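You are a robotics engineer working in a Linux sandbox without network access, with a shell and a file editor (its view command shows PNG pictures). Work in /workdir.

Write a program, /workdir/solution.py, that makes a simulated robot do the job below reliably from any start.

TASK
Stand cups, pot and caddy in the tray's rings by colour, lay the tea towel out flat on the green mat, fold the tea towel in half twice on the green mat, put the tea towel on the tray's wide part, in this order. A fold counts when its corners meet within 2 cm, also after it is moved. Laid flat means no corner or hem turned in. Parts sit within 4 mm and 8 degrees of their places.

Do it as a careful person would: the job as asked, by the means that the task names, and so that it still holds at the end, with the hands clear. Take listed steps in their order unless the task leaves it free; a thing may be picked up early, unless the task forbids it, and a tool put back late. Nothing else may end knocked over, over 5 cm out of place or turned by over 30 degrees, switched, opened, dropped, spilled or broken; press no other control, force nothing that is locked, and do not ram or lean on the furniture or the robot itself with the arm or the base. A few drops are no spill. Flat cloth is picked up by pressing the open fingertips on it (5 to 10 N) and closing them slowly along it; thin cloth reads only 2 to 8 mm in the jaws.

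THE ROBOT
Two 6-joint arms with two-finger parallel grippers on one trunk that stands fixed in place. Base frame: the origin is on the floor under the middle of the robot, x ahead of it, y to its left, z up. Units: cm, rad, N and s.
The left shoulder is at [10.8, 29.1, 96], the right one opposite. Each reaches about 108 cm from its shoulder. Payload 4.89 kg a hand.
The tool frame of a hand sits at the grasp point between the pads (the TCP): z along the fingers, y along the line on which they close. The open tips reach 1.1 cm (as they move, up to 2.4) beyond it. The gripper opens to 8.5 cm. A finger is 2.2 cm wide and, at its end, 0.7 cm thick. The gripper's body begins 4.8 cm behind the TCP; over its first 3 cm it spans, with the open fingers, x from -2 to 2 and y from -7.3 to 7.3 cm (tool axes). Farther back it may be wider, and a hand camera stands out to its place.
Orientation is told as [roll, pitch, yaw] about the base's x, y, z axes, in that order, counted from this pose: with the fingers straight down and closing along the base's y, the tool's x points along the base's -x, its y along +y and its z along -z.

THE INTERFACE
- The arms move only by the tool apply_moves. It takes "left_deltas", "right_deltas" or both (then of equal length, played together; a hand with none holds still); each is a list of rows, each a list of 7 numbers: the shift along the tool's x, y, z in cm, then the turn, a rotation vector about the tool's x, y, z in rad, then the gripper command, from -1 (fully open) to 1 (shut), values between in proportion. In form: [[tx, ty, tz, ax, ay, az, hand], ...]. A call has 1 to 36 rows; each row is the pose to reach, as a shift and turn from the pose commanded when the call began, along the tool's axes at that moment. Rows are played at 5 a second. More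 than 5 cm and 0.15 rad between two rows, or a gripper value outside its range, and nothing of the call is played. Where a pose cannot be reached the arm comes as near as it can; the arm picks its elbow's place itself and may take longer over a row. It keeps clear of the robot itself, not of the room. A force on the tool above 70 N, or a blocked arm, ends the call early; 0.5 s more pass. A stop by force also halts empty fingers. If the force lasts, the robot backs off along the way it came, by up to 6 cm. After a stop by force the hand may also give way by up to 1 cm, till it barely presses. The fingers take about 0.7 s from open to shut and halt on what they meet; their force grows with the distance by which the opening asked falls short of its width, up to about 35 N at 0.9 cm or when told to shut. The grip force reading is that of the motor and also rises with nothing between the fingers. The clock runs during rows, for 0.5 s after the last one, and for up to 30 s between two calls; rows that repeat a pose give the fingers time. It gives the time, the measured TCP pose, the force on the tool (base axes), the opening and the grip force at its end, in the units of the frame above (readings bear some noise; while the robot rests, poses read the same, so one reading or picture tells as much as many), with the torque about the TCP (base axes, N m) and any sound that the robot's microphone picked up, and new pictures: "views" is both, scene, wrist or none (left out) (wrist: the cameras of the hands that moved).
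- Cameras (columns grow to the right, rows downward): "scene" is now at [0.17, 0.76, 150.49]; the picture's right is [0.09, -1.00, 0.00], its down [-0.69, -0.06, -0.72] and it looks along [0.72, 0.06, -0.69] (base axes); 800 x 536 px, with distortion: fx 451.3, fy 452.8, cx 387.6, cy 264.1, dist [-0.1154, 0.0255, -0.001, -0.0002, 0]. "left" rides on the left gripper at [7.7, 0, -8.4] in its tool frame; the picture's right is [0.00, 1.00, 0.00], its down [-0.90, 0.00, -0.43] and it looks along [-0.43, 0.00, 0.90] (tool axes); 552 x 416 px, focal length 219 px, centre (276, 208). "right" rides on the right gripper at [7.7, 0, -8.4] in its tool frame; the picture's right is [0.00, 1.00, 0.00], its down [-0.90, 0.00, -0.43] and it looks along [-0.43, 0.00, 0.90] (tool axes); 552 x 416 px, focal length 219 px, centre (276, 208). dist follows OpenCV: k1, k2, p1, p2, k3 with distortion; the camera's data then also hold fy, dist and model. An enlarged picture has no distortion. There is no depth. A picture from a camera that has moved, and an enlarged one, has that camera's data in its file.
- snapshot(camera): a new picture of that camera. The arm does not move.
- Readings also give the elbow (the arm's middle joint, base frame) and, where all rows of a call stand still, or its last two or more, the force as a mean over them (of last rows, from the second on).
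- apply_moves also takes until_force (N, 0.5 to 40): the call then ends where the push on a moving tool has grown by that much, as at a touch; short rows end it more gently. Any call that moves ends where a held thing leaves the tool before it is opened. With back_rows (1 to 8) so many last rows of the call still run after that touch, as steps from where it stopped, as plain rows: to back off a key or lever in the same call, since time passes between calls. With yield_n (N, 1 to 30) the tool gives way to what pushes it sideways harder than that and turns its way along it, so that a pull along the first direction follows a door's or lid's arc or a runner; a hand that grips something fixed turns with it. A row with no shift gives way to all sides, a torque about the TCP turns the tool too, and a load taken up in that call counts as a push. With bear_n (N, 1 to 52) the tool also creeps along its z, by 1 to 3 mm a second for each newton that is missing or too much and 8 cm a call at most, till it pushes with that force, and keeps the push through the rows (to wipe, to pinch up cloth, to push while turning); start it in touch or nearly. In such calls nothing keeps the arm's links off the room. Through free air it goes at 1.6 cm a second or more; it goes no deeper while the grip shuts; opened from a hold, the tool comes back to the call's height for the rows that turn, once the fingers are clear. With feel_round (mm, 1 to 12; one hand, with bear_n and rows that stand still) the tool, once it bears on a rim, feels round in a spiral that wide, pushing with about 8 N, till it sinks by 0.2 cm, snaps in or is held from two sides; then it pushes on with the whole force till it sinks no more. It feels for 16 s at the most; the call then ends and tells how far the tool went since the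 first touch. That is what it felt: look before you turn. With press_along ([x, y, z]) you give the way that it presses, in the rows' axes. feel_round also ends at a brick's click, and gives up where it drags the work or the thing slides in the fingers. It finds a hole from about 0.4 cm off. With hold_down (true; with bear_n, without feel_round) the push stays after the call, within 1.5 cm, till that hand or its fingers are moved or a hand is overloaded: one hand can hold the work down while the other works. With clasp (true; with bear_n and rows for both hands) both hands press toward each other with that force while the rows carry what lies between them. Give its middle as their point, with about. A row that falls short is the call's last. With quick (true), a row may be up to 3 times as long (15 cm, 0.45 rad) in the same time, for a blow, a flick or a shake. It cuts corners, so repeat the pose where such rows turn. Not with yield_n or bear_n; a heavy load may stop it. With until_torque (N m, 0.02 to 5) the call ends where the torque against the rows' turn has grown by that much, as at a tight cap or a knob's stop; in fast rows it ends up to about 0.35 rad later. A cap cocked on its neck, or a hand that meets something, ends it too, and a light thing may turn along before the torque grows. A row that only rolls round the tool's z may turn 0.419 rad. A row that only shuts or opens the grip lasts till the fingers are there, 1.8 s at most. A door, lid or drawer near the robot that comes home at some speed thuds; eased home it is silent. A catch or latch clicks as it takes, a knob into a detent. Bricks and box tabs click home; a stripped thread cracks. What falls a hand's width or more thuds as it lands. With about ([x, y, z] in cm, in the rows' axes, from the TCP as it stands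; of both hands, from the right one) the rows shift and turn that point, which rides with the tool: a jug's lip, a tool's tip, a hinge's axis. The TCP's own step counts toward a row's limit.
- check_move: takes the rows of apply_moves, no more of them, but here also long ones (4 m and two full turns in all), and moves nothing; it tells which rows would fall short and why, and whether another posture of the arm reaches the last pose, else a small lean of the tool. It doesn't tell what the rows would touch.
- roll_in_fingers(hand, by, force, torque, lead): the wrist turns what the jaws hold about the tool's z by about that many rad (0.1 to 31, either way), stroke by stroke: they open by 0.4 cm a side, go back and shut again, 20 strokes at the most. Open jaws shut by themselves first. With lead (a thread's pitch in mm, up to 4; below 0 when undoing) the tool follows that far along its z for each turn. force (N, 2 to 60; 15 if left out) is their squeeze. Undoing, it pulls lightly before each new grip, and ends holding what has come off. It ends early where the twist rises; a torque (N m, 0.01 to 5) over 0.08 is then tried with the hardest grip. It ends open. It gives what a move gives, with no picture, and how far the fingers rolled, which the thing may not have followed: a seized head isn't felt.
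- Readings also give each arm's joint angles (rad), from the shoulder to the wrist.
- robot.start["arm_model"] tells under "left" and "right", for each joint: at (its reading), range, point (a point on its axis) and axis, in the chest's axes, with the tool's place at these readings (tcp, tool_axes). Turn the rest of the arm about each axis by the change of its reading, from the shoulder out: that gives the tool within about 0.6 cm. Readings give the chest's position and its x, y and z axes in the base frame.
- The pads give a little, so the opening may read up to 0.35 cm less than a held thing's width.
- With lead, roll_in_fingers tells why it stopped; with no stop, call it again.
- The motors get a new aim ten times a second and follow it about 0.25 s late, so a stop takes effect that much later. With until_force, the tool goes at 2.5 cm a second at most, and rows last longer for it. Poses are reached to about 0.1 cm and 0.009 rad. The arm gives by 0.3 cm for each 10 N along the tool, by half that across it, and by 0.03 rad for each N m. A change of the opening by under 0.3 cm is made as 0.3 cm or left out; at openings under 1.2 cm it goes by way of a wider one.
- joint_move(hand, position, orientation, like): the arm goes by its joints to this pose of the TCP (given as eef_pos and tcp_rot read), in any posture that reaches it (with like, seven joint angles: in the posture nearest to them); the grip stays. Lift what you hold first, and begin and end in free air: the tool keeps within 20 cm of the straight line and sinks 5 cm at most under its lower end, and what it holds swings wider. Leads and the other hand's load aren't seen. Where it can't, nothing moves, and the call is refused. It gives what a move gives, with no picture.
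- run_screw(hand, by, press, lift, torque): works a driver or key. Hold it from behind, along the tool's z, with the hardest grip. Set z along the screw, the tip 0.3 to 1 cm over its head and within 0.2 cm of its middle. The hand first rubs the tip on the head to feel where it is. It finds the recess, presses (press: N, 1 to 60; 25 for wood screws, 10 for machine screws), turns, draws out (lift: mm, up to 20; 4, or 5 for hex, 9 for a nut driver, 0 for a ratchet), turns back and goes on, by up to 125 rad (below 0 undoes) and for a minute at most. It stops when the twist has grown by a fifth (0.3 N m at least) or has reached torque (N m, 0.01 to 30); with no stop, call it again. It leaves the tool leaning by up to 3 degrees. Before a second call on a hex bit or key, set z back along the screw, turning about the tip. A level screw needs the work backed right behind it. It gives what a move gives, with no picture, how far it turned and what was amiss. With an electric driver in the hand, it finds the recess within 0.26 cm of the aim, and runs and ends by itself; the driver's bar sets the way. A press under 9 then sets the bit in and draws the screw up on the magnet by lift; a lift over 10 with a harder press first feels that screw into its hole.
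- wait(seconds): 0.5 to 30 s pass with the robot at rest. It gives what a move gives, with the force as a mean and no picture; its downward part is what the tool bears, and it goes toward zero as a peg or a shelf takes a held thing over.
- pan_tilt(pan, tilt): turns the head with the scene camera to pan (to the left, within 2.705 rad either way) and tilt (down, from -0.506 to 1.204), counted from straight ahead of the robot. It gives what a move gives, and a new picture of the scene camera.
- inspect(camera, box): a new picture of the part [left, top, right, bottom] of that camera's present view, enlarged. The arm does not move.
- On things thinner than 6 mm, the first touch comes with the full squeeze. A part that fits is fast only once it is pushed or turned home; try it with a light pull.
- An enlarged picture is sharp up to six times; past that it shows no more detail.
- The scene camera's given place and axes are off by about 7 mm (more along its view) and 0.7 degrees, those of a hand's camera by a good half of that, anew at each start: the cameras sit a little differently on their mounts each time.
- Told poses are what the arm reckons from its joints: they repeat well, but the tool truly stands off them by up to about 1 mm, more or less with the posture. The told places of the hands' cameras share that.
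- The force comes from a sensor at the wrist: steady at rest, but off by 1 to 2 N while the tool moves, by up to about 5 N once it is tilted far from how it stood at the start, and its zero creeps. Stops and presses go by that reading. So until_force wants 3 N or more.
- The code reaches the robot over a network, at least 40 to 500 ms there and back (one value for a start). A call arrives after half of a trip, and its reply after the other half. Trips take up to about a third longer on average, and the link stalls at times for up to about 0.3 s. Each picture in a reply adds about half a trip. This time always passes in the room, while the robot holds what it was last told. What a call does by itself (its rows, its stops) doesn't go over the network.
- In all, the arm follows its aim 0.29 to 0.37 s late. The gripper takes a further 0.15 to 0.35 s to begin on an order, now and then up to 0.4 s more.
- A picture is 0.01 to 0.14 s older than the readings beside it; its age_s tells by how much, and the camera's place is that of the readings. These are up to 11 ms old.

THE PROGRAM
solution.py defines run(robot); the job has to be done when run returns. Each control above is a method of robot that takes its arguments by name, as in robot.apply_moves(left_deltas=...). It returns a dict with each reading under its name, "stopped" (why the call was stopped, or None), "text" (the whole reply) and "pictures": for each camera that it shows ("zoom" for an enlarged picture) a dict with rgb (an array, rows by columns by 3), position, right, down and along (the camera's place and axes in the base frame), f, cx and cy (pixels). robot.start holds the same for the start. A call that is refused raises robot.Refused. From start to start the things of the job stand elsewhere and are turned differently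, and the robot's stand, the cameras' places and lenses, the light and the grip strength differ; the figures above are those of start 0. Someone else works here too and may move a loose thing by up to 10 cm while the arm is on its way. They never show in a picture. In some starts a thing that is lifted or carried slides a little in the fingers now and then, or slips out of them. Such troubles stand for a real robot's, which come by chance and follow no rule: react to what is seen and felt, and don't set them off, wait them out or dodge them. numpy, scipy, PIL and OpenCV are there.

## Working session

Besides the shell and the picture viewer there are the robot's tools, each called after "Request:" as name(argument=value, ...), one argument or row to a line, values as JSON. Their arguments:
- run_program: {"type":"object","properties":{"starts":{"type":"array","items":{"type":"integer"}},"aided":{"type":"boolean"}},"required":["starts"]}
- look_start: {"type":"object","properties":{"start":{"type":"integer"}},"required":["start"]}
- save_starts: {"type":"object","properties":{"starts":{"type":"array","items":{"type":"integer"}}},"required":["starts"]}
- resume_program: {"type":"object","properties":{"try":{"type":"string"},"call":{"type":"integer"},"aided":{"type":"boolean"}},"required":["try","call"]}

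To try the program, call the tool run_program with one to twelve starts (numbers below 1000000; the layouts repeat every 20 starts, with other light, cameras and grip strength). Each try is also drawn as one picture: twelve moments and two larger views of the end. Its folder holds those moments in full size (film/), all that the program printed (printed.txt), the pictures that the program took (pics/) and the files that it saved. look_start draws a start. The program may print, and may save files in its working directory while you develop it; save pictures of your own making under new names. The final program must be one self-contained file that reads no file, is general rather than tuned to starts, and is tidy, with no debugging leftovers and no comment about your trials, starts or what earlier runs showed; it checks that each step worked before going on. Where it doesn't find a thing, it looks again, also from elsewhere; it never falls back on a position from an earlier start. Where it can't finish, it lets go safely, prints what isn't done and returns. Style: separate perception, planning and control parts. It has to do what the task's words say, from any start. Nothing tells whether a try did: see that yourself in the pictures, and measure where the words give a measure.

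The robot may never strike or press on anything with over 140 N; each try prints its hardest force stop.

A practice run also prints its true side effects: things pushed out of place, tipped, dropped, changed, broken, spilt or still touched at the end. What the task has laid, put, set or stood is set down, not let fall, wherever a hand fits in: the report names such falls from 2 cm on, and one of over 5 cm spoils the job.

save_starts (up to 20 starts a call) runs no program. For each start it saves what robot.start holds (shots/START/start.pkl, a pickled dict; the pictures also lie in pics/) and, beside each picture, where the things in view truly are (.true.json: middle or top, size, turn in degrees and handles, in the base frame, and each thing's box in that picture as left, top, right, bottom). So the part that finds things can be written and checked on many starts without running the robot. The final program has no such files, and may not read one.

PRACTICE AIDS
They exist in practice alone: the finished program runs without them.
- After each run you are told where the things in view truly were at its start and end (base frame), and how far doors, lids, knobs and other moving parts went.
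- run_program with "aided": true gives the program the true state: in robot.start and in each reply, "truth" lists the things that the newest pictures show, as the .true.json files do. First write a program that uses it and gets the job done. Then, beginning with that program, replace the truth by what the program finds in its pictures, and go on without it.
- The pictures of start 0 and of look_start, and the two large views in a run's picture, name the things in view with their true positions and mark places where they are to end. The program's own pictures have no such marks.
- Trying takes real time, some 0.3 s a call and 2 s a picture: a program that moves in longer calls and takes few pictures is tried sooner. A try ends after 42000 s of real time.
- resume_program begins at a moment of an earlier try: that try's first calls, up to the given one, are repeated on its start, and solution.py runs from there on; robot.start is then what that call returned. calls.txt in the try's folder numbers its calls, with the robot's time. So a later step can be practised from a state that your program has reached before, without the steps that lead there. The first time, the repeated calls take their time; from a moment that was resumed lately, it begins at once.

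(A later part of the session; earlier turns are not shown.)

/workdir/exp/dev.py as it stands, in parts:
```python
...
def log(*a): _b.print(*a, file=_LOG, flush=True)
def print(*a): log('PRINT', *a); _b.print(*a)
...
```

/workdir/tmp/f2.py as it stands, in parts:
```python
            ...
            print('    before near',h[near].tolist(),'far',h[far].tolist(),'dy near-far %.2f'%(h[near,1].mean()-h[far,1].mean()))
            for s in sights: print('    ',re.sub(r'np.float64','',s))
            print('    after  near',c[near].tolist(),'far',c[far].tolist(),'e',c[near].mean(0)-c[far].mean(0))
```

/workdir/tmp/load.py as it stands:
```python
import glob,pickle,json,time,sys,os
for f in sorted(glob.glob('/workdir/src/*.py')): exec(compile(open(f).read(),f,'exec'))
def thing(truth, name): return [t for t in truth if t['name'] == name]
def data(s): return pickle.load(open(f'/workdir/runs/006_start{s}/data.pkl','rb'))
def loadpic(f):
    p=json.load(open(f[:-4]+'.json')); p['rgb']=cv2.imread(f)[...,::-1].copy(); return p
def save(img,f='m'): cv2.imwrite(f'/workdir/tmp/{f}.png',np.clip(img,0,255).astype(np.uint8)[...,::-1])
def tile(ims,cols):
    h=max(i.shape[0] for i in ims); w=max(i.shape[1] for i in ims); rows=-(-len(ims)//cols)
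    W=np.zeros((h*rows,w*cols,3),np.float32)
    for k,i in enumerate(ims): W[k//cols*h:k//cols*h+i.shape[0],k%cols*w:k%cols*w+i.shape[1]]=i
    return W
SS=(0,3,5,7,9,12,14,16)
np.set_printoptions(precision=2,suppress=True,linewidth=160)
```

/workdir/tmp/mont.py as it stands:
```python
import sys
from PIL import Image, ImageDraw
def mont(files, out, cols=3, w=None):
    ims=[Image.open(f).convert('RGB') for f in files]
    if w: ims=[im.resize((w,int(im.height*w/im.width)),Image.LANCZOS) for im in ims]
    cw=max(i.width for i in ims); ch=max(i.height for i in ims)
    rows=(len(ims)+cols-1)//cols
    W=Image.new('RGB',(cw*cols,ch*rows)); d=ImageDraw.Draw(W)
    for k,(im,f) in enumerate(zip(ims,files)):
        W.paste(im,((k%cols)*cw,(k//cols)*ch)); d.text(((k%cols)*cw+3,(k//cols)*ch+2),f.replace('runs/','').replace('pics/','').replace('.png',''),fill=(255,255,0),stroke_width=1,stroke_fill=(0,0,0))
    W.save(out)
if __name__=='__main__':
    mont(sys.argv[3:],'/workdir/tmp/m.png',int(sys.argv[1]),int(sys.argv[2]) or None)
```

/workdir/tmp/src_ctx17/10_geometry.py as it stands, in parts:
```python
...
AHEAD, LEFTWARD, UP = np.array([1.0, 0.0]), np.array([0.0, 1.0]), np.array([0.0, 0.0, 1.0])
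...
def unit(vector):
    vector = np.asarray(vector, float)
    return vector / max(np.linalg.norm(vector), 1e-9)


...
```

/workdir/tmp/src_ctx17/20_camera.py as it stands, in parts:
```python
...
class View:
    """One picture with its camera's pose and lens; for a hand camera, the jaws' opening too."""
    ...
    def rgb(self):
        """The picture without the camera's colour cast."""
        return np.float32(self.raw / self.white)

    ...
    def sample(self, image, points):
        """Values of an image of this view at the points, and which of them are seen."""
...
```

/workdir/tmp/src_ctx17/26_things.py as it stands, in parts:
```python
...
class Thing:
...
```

```bash
cd /workdir && ls runs/041_start75/pics | grep png | tr '\n' ' ' | cut -c1-700; echo; python3 tmp/mont.py 3 530 $(ls runs/041_start75/pics/*.png | tail -9); sed -n '/STAGE seat_tea_set/,$p' runs/041_start79/log.txt | grep -v ' pic ' | sed 's/np.float64//g; s/array//g' | cut -c1-250 | head -48
```

```text
000_left.png 000_right.png 000_scene.png 002_right.png 005_scene.png 013_right.png 014_left.png 016_right.png 017_left.png 020_right.png 021_left.png 023_right.png 024_left.png 027_zoom.png 028_zoom.png 030_left.png 033_left.png 036_left.png 045_zoom.png 048_left.png 050_left.png 053_left.png 059_left.png 062_left.png 071_zoom.png 073_left.png 076_left.png 080_zoom.png 082_left.png 085_left.png 089_zoom.png 091_left.png 093_left.png 097_zoom.png 099_left.png 102_left.png 106_zoom.png 108_left.png 110_left.png 114_zoom.png 116_left.png 119_left.png 122_zoom.png 125_left.png 127_left.png 131_zoom.png 133_left.png 135_left.png 

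STAGE seat_tea_set after call 22
 24 real   48 t  43.7 n10 l [74.2, 34.52, 99.97] [ 0.   -0.14 -0.49] F[0.0, -0.1, 0.0] w8.52 g0.1 
 26 real   51 t  47.1 n11 l [73.96, 12.88, 99.97] [ 0.   -0.15  0.49] F[0.0, 0.8, 0.4] w8.52 g0.1 
   > refine_tray (([88.22, 36.16]), (0.93), 'err [ 0.32 -0.14] 0.0')
   > survey_tea_set [('cup', ([65.01, 13.1 , 72.05]), 0.83, 'err [ 0.21 -0.    0.05] tilt 0'), ('cup', ([86.5 , 15.33, 72.05]), 0.78, 'err [ 0.2  -0.17  0.05] tilt 0'), ('pot', ([58.4 , 20.83, 72.05]), 0.6, 'err [0.2  0.03 0.05] tilt 0'), ('caddy', (
   > plan_carry ((0.8888888888888892), Grasp(yaw=(2.6645352591003757e-15), lean=(-2.220446049250313e-16), lift=0.0), Grasp(yaw=(2.6645352591003757e-15), lean=(-2.220446049250313e-16), lift=0.0))
   > plan_carry ((0.8888888888888892), Grasp(yaw=(2.6645352591003757e-15), lean=(-2.220446049250313e-16), lift=0.0), Grasp(yaw=(2.6645352591003757e-15), lean=(-2.220446049250313e-16), lift=0.0))
 28 real   84 t  58.8 n7 l [65.08, 13.06, 83.09] [-0.   -0.01  0.  ] F[0.8, 0.0, 0.7] w7.24 g0.1 
   > refine_thing cup [65.01 13.04 72.05] from [65.01 13.1  72.05] 0.87 err [ 0.21 -0.06  0.05] tilt 0
 30 real   89 t  63.6 n18 l [65.02, 13.08, 75.87] [-0.01  0.    0.  ] F[0.0, -0.6, 1.2] w7.24 g0.0 
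 31 real   92 t  65.9 n1 l [65.03, 13.07, 75.89] [0. 0. 0.] F[-0.5, -0.3, 1.3] w5.48 g17.3 
 32 real   95 t  68.0 n6 l [64.96, 13.09, 83.05] [-0.01  0.    0.  ] F[0.4, -0.1, -0.6] w5.48 g17.6 
 33 real   98 t  70.7 n9 l [78.86, 25.25, 83.08] [0. 0. 0.] F[-0.3, -0.7, -0.2] w5.48 g17.5 
   > refine_thing cup [78.84 25.19 79.24] from [78.84 25.26 79.23] 0.56 err [ 0.24 -0.11  0.04] tilt 0
   > refine_tray (([88.19, 36.13]), (0.95), 'err [ 0.29 -0.17] -0.1')
 35 real  102 t  73.2 n6 l [78.77, 25.33, 78.4] [ 0.   -0.01 -0.01] F[-0.1, -0.4, 0.3] w5.48 g17.5 
   > refine_thing cup [78.79 25.28 74.54] from [78.79 25.35 74.55] 0.58 err [ 0.19 -0.12  0.04] tilt 0
   > refine_tray (([88.18, 36.12]), (0.94), 'err [ 0.28 -0.18] -0.0')
 37 real  108 t  77.0 n16 l [78.7, 25.28, 76.53] [-0.01  0.    0.  ] F[-0.3, -0.6, 1.8] w5.48 g17.4 stopped in row 14 (left hand): the force on the tool changed by as muc
 38 real  110 t  78.5 n1 l [78.7, 25.28, 76.53] [-0.01  0.    0.  ] F[0.1, -0.8, 1.3] w6.2 g0.0 
 39 real  112 t  80.5 n6 l [78.71, 25.27, 83.1] [-0.01  0.    0.  ] F[-0.4, 0.5, -0.4] w6.2 g0.0 
   > plan_carry ((0.9688888888888889), Grasp(yaw=(-0.799999999999998), lean=(-2.220446049250313e-16), lift=0.0), Grasp(yaw=(-0.9599999999999982), lean=(-2.220446049250313e-16), lift=0.0))
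 40 real  115 t  83.6 n8 l [86.5, 15.27, 83.1] [ 0.01  0.   -0.8 ] F[0.4, 0.4, 0.9] w7.2 g0.0 
   > refine_thing cup [86.4  15.34 72.05] from [86.5  15.33 72.05] 0.87 err [ 0.1  -0.16  0.05] tilt 0
 42 real  120 t  88.4 n18 l [86.44, 15.4, 75.94] [-0.01  0.   -0.8 ] F[0.2, -0.1, 1.3] w7.2 g0.0 
 43 real  123 t  90.7 n1 l [86.44, 15.39, 75.97] [-0.01  0.   -0.8 ] F[-1.1, 0.2, 4.7] w5.52 g17.8 
 44 real  127 t  93.4 n6 l [86.33, 15.27, 83.06] [ 0.   0.  -0.8] F[-0.4, -0.3, -1.4] w5.56 g16.5 
 45 real  132 t  96.7 n9 l [78.4, 32.07, 83.05] [-0.    0.   -0.96] F[0.1, -0.5, -0.8] w5.52 g17.7 
   > refine_thing cup [77.68 31.56 77.86] from [78.39 32.07 79.2 ] 0.43 err [-1.42  0.56  2.66] tilt 36
   > refine_tray (([88.13, 36.11]), (0.95), 'err [ 0.23 -0.19] -0.2')
 47 real  137 t  99.2 n6 l [78.16, 32.19, 78.88] [ 0.01 -0.   -0.97] F[-6.3, 3.7, 12.6] w5.44 g15.6 
   > refine_thing cup [78.24 32.24 73.73] from [78.19 32.2  75.03] 0.63 err [-0.66  1.04  2.13] tilt 42
   > refine_tray (([88.24, 36.02]), (0.95), 'err [ 0.24 -0.18] -0.2')
 49 real  141 t 101.3 n15 l [78.31, 32.0, 78.92] [ 0.    0.   -0.96] F[0.0, 2.9, 2.2] w5.44 g15.6 stopped in row 5 (left hand): the force on the tool changed by as much
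 50 real  155 t 110.3 n2 l [78.04, 32.39, 78.31] [-0.01 -0.02 -0.94] F[0.2, 0.6, 0.2] w5.44 g15.9 stopped in row 2 (left hand): it sank and bears again, or is held from
 51 real  157 t 111.4 n1 l [78.33, 31.86, 79.67] [-0.    0.   -0.96] F[0.4, 0.8, -0.9] w5.44 g15.6 
   > refine_thing cup [78.41 31.92 74.79] from [78.32 31.86 75.82] 0.48 err [-0.69  1.22  2.09] tilt 51
   > refine_tray (([88.45, 35.72]), (0.96), 'err [ 0.25 -0.18] -0.7')
 53 real  162 t 114.3 n23 l [78.43, 31.75, 78.73] [-0.    0.   -0.96] F[0.4, -0.1, 1.1] w5.44 g16.1 stopped in row 9 (left hand): the force on the tool changed by as much
 54 real  179 t 124.0 n2 l [77.9, 32.14, 76.69] [-0.01 -0.02 -0.96] F[0.1, 0.5, 1.4] w5.44 g15.6 stopped in row 2 (left hand): it sank and bears again, or is held from
 55 real  181 t 125.5 n1 l [77.9, 32.14, 76.7] [-0.01 -0.02 -0.96] F[-0.1, -0.2, 1.1] w6.28 g0.1 
 56 real  183 t 127.5 n6 l [77.89, 32.14, 83.29] [-0.01 -0.02 -0.96] F[0.0, -0.2, -0.1] w6.28 g0.1 
   > plan_carry ((0.9656888888888888), Grasp(yaw=(-0.9599999999999982), lean=(-2.220446049250313e-16), lift=0.0), Grasp(yaw=(-0.9599999999999982), lean=(-2.220446049250313e-16), lift=0.0))
 57 real  186 t 130.4 n7 l [58.34, 20.82, 83.09] [-0.   -0.   -0.96] F[0.9, 0.0, 0.9] w7.08 g0.0 
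   > refine_thing pot [58.36 20.74 72.05] from [58.4  20.83 72.05] 0.73 err [ 0.16 -0.06  0.05] tilt 0
 59 real  192 t 135.2 n18 l [58.43, 20.75, 75.95] [ 0.    0.   -0.96] F[0.3, 0.1, 0.7] w7.08 g0.1 
 60 real  194 t 137.3 n1 l [58.42, 20.75, 75.95] [ 0.    0.   -0.96] F[0.3, 0.5, 0.6] w5.36 g17.7 
 61 real  197 t 139.4 n6 l [58.39, 20.76, 83.12] [ 0.    0.01 -0.96] F[0.6, -0.4, -1.2] w5.36 g17.3 
```

View /workdir/tmp/m.png

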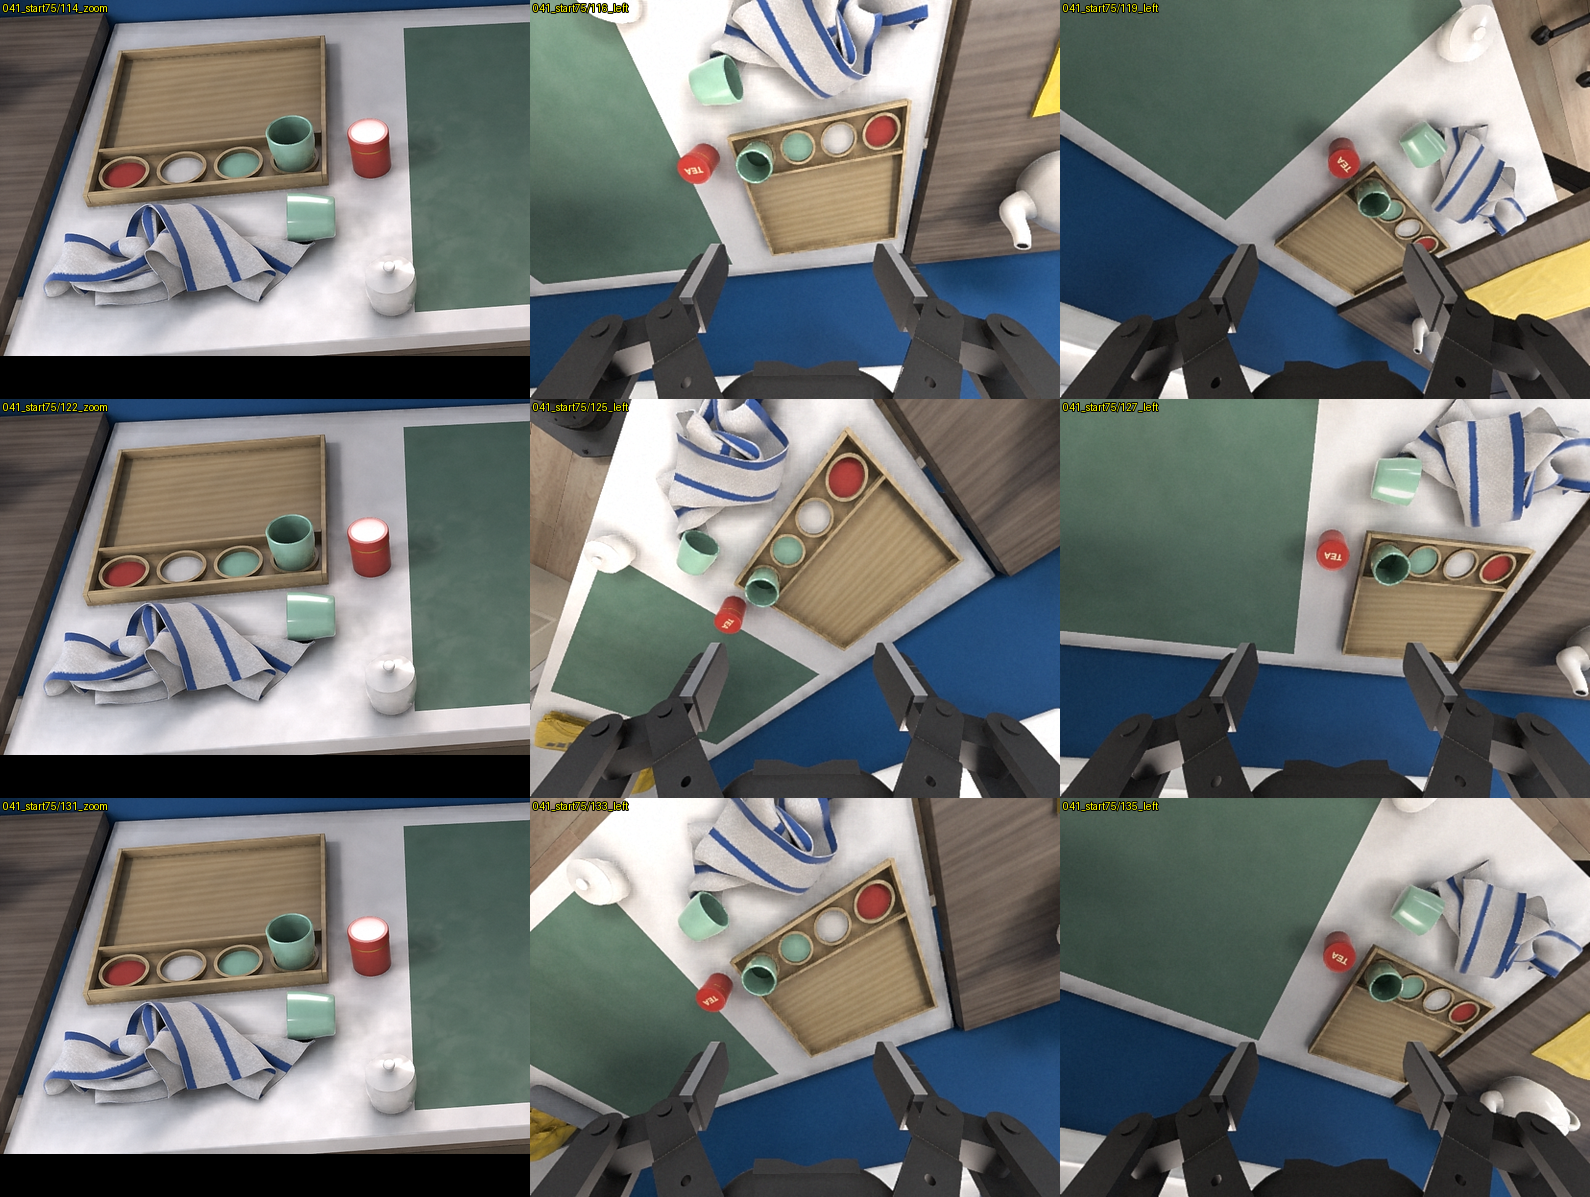

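```bash
cd /workdir && cat > tmp/slips.py <<'E'
import glob,re,sys
tot=0
for f in sorted(glob.glob('runs/0[234]*/log.txt')):
    L=open(f).read().split('\n')
    if not any('STAGE seat_tea_set' in l for l in L): continue
    ev=[]; picks=0
    for i,l in enumerate(L):
        if 'STAGE fold_onto' in l or 'STAGE fetch' in l: break
        m=re.search(r'refine_thing (\w+) \[(.*?)\] from \[(.*?)\] ([\d.-]+) err \[(.*?)\] tilt (\d+)',l)
        if m:
            a,b,e=([float(x) for x in m[k].split()] for k in (2,3,5))
            if b[2]>78.5:
                picks+=1; slide=b[2]-(a[2]-e[2])
                if abs(slide)>0.4 or int(m[6])>3: ev.append(f'{m[1]} slid {slide:.1f} tilt {m[6]} sc {m[4]}')
        if 'left the tool' in l and 'real' in l:
            m=re.search(r'n(\d+) l (\[.*?\]).*row (\d+)',l); ev.append(f'OUT row {m[3]}/{m[1]} at {m[2]}')
    tot+=1
    if ev: print(f.split('/')[1],picks,'; '.join(ev))
print(tot)
E
python3 tmp/slips.py; ls runs/041_start79/pics | grep png | sed -n 16,34p | tr '\n' ' '
```

```text
020_start15 2 OUT row 6/6 at [91.39, -0.27, 82.66]; OUT row 6/6 at [60.07, 4.21, 82.56]; OUT row 9/14 at [72.84, 19.66, 83.05]; OUT row 7/9 at [74.34, 17.01, 90.21]
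021_start0 4 cup slid 1.9 tilt 1 sc 0.32; cup slid 2.2 tilt 2 sc 0.22
022_start26 4 OUT row 6/6 at [60.4, 14.81, 82.26]
023_start21 2 OUT row 6/6 at [52.92, 20.6, 83.06]
023_start22 4 pot slid 0.8 tilt 1 sc 0.78
023_start26 4 cup slid -0.2 tilt 4 sc 0.69
023_start29 4 pot slid 0.4 tilt 1 sc 0.69
023_start40 3 OUT row 6/6 at [65.91, 18.67, 82.56]; pot slid 0.7 tilt 0 sc 0.6; OUT row 7/14 at [82.59, 29.35, 83.05]; OUT row 6/6 at [94.48, 15.74, 82.86]
023_start59 4 OUT row 5/6 at [58.28, 20.86, 82.13]; OUT row 6/6 at [78.52, 15.71, 82.39]
026_start24 4 pot slid 0.5 tilt 0 sc 0.68
026_start26 4 pot slid 1.1 tilt 0 sc 0.65
026_start29 1 OUT row 6/6 at [68.48, 22.0, 83.1]; OUT row 6/6 at [88.48, 12.73, 82.6]
038_start60 4 OUT row 11/15 at [99.24, 38.49, 83.36]; caddy slid 0.7 tilt 89 sc 0.4
041_start75 1 OUT row 6/6 at [70.84, 5.57, 83.01]
041_start79 4 cup slid 4.0 tilt 36 sc 0.43
67
030_left.png 033_left.png 036_left.png 042_left.png 045_left.png 052_left.png 059_left.png 061_left.png 066_left.png 073_left.png 080_left.png 082_left.png 088_left.png 094_left.png 097_left.png 104_zoom.png 106_left.png 109_left.png 112_zoom.png 
```

```bash
cd /workdir/runs/041_start79/pics && python3 /workdir/tmp/mont.py 3 530 042_left.png 045_left.png 052_left.png 059_left.png 061_left.png 066_left.png 104_zoom.png 106_left.png 109_left.png
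```

```text
(no output)
```

View /workdir/tmp/m.png

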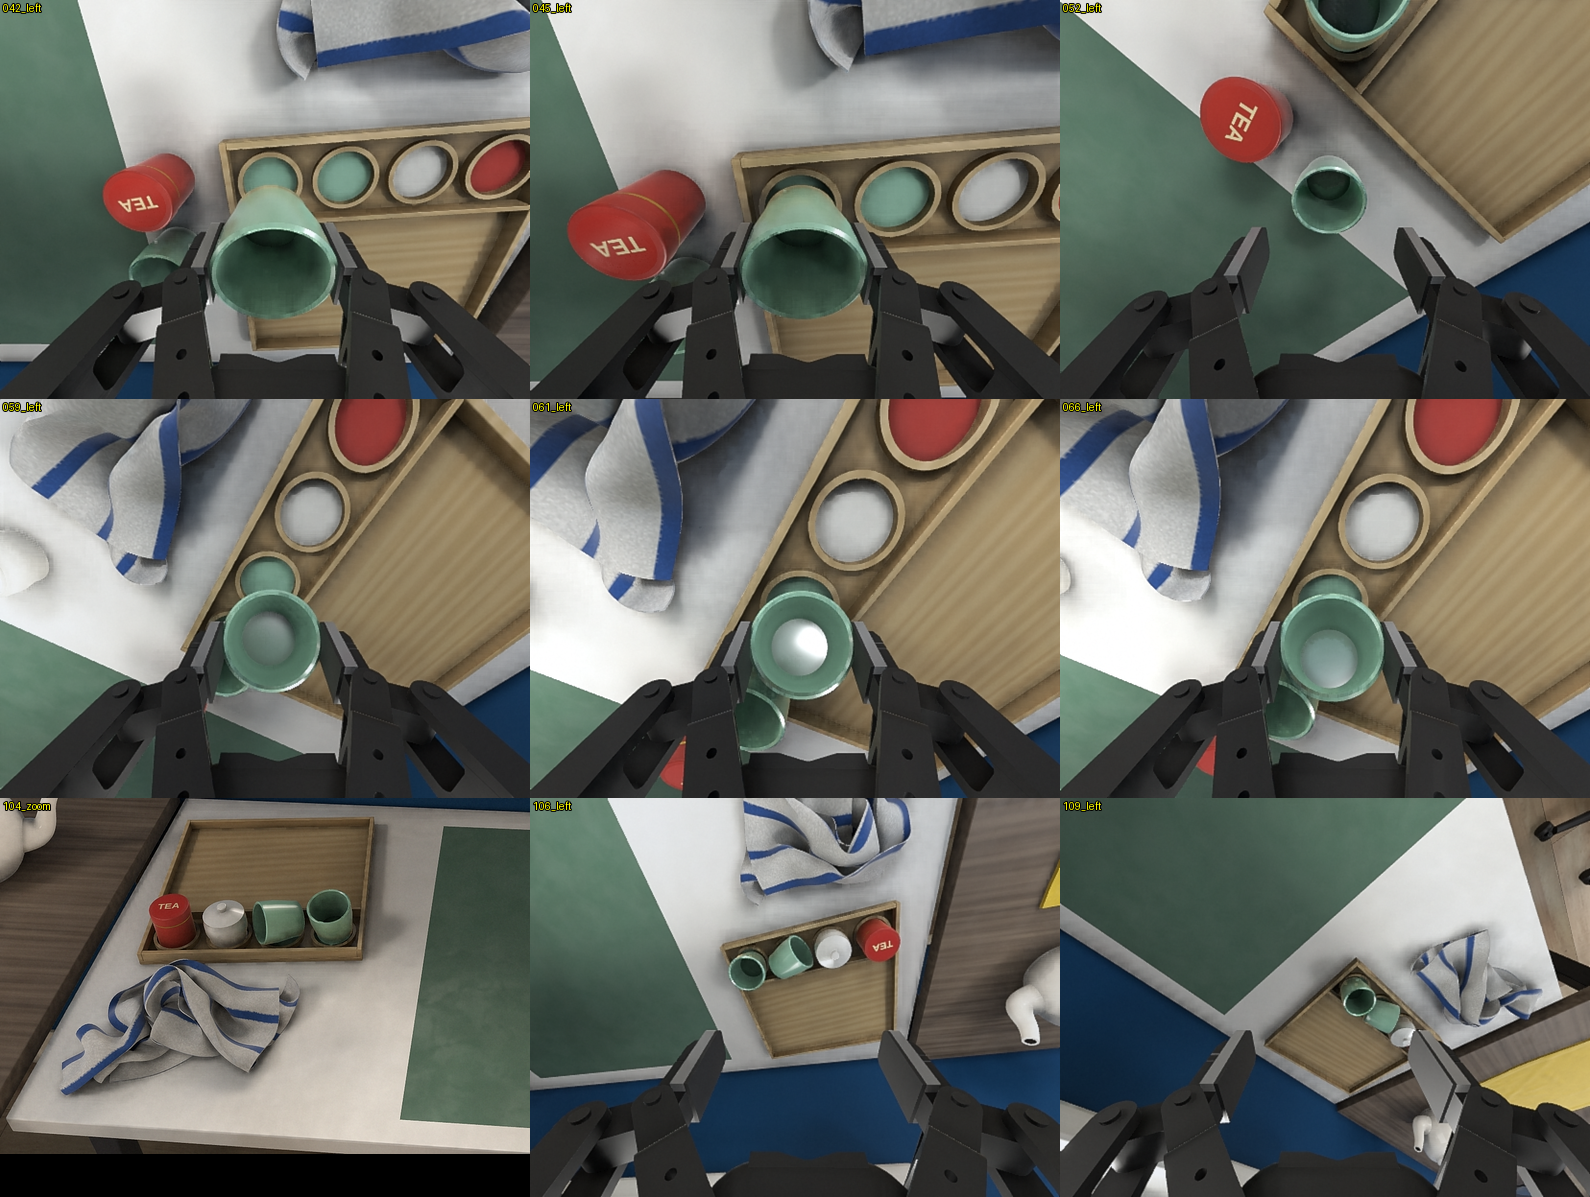

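```bash
cd /workdir
ls runs/021_start*/drops.pkl; python3 - <<'E'
exec(open('/workdir/tmp/load.py').read())
for f in sorted(glob.glob('runs/021_start*/drops.pkl')):
    d=pickle.load(open(f,'rb')); print(f,type(d),len(d)); x=d[0]; print(type(x), list(x) if isinstance(x,dict) else [type(y) for y in x])
E
grep -n "DROPS" -A28 exp/y2.py | head -60; ls runs/038_start60/pics | grep png | sed -n 28,50p | tr '\n' ' '
```

```text
runs/021_start22/drops.pkl
runs/021_start22/drops.pkl <class 'list'> 4
<class 'dict'> ['n', 'kind', 'where', 'near', 'truth', 'pics']
1:# full chain, fail fast; DROPS starts: drop things on their way and photograph the outcome
2:CAP[0] = 5400; DROPS = (22, 24)
3-_fh = free_hands; _tr = [0]
4-def free_hands(rig, table):
5-    _tr[0] += 1
6-    if _tr[0] > 4: raise RuntimeError('dev: fifth trouble')
7-    _fh(rig, table)
8-_lm = look_at_mat
9-def look_at_mat(rig, table):
10-    if _N[0] > 14: raise RuntimeError('dev: too many looks')
11-    return _lm(rig, table)
12-_lf = lay_flat; _nlf = [0]
13-def lay_flat(*a):
14-    _nlf[0] += 1
15-    if _nlf[0] > 1: raise Trouble('dev: one attempt only')
16-    return _lf(*a)
17-def drop_tests(robot):
18-    rig = Rig(robot); table = measure_table(rig); ts = survey_tea_set(rig, table, 0); rng = np.random.default_rng(START); arm = rig.arms['left']
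19-    _keep(rig, table, tea_set=_pack(ts)); out = []; CAP[0] = 3000
20-    def truths(): return [x for x in TRUTH['all'] if x['name'] in _NM.values()]
21-    for n in range(16):
22-        K = {v: k for k, v in _NM.items()}; KK = {k.name: k for k in KINDS}
23-        if n == 0: now = truths()
24-        things = [Thing(KK[K[x['name']]], np.r_[x['centre'][:2], x['foot_top_z'][0]]) for x in now]
25-        up = [t for t, x in zip(things, now) if x['tilt'] < 4 and (n < 4 or True)]
26-        if not up: break
27-        ts.things = things; thing = up[n % len(up)]
28-        ring = int(rng.choice([i for i in range(4) if ts.kinds[i] is thing.kind])); goal = ts.tray.seat(ring)
29-        if distance(goal[:2], thing.foot[:2]) < 12: goal = np.r_[table.near_x + rng.uniform(8, 30), table.left_y + 3, table.z]
30-        try:
--
52:if START in DROPS: run = drop_tests
074_zoom.png 077_left.png 079_left.png 083_zoom.png 086_left.png 088_left.png 092_zoom.png 094_left.png 097_left.png 101_zoom.png 103_left.png 105_left.png 109_zoom.png 111_left.png 114_left.png 116_left.png 122_left.png 124_left.png 132_left.png 138_left.png 140_left.png 146_left.png 152_left.png 
```

```bash
cd /workdir && cat > tmp/t81.py <<'E'
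exec(open('/workdir/tmp/load.py').read())
d=pickle.load(open('runs/021_start22/drops.pkl','rb')); st=pickle.load(open('runs/021_start22/state.pkl','rb'))
for x in d: print(x['n'],x['kind'],[(t['name'],t['centre'],t['tilt']) for t in x['truth'] if t['tilt']>3],[ (p[0] if isinstance(p,tuple) else type(p)) for p in x['pics']])
print(d[-1]['truth'][0])
C={c['fo']:c for c in pickle.load(open('tmp/calibs.pkl','rb'))}
ims=[]
def crop(v,mid,r=5.0,n=400):
    a=unit(mid-v.position); e1=unit(np.cross(a,UP)); e2=np.cross(a,e1)
    g=np.linspace(-r,r,n); P=mid+g[None,:,None]*e1+g[:,None,None]*e2
    return v.sample(v.rgb,P)[0]
c=C['/workdir/runs/038_start60']
for n in ('074_zoom','077_left','079_left','114_left'):
    cam='left' if 'left' in n else 'scene'; v=View(loadpic(f'runs/038_start60/pics/{n}.png'),c['M'][cam],c['W'][cam]); ims.append(v.rgb[::1,::1] if cam=='left' else cv2.resize(v.rgb,(552,370)))
for x in d:
    for p in x['pics'][-1:]:
        p=p[1] if isinstance(p,tuple) else p
        ims.append(cv2.resize(np.float32(p['rgb'] if isinstance(p,dict) else p.raw),(552,416)))
save(tile(ims,4)[::1,::1])
E
python3 tmp/t81.py
```

```text
0 cup [('small tea cup', [64.0, 24.0, 74.6], 85)] ['scene', 'left', 'left', 'left', 'left', 'left']
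1 pot [('small tea cup', [460.8, -473.7, -5998.0], 40), ('sugar pot', [74.8, 29.3, 74.7], 90)] ['scene', 'left', 'left', 'left', 'left', 'left']
2 cup [('small tea cup', [460.8, -473.7, -5998.0], 40), ('small tea cup', [87.1, 14.7, 74.6], 85), ('sugar pot', [74.8, 29.3, 74.7], 90)] ['scene', 'left', 'left', 'left', 'left', 'left']
3 caddy [('small tea cup', [460.8, -473.7, -5998.0], 40), ('small tea cup', [87.1, 14.7, 74.6], 85), ('sugar pot', [74.8, 29.3, 74.7], 90), ('tea caddy', [85.0, 41.9, 75.6], 77)] ['scene', 'left', 'left', 'left', 'left', 'left']
{'name': 'small tea cup', 'centre': [460.8, -473.7, -5998.0], 'size': [5.6, 5.5, 5.2], 'yaw': 106.0, 'tilt': 40, 'foot_top_z': [-6002.5, -5993.5]}
```

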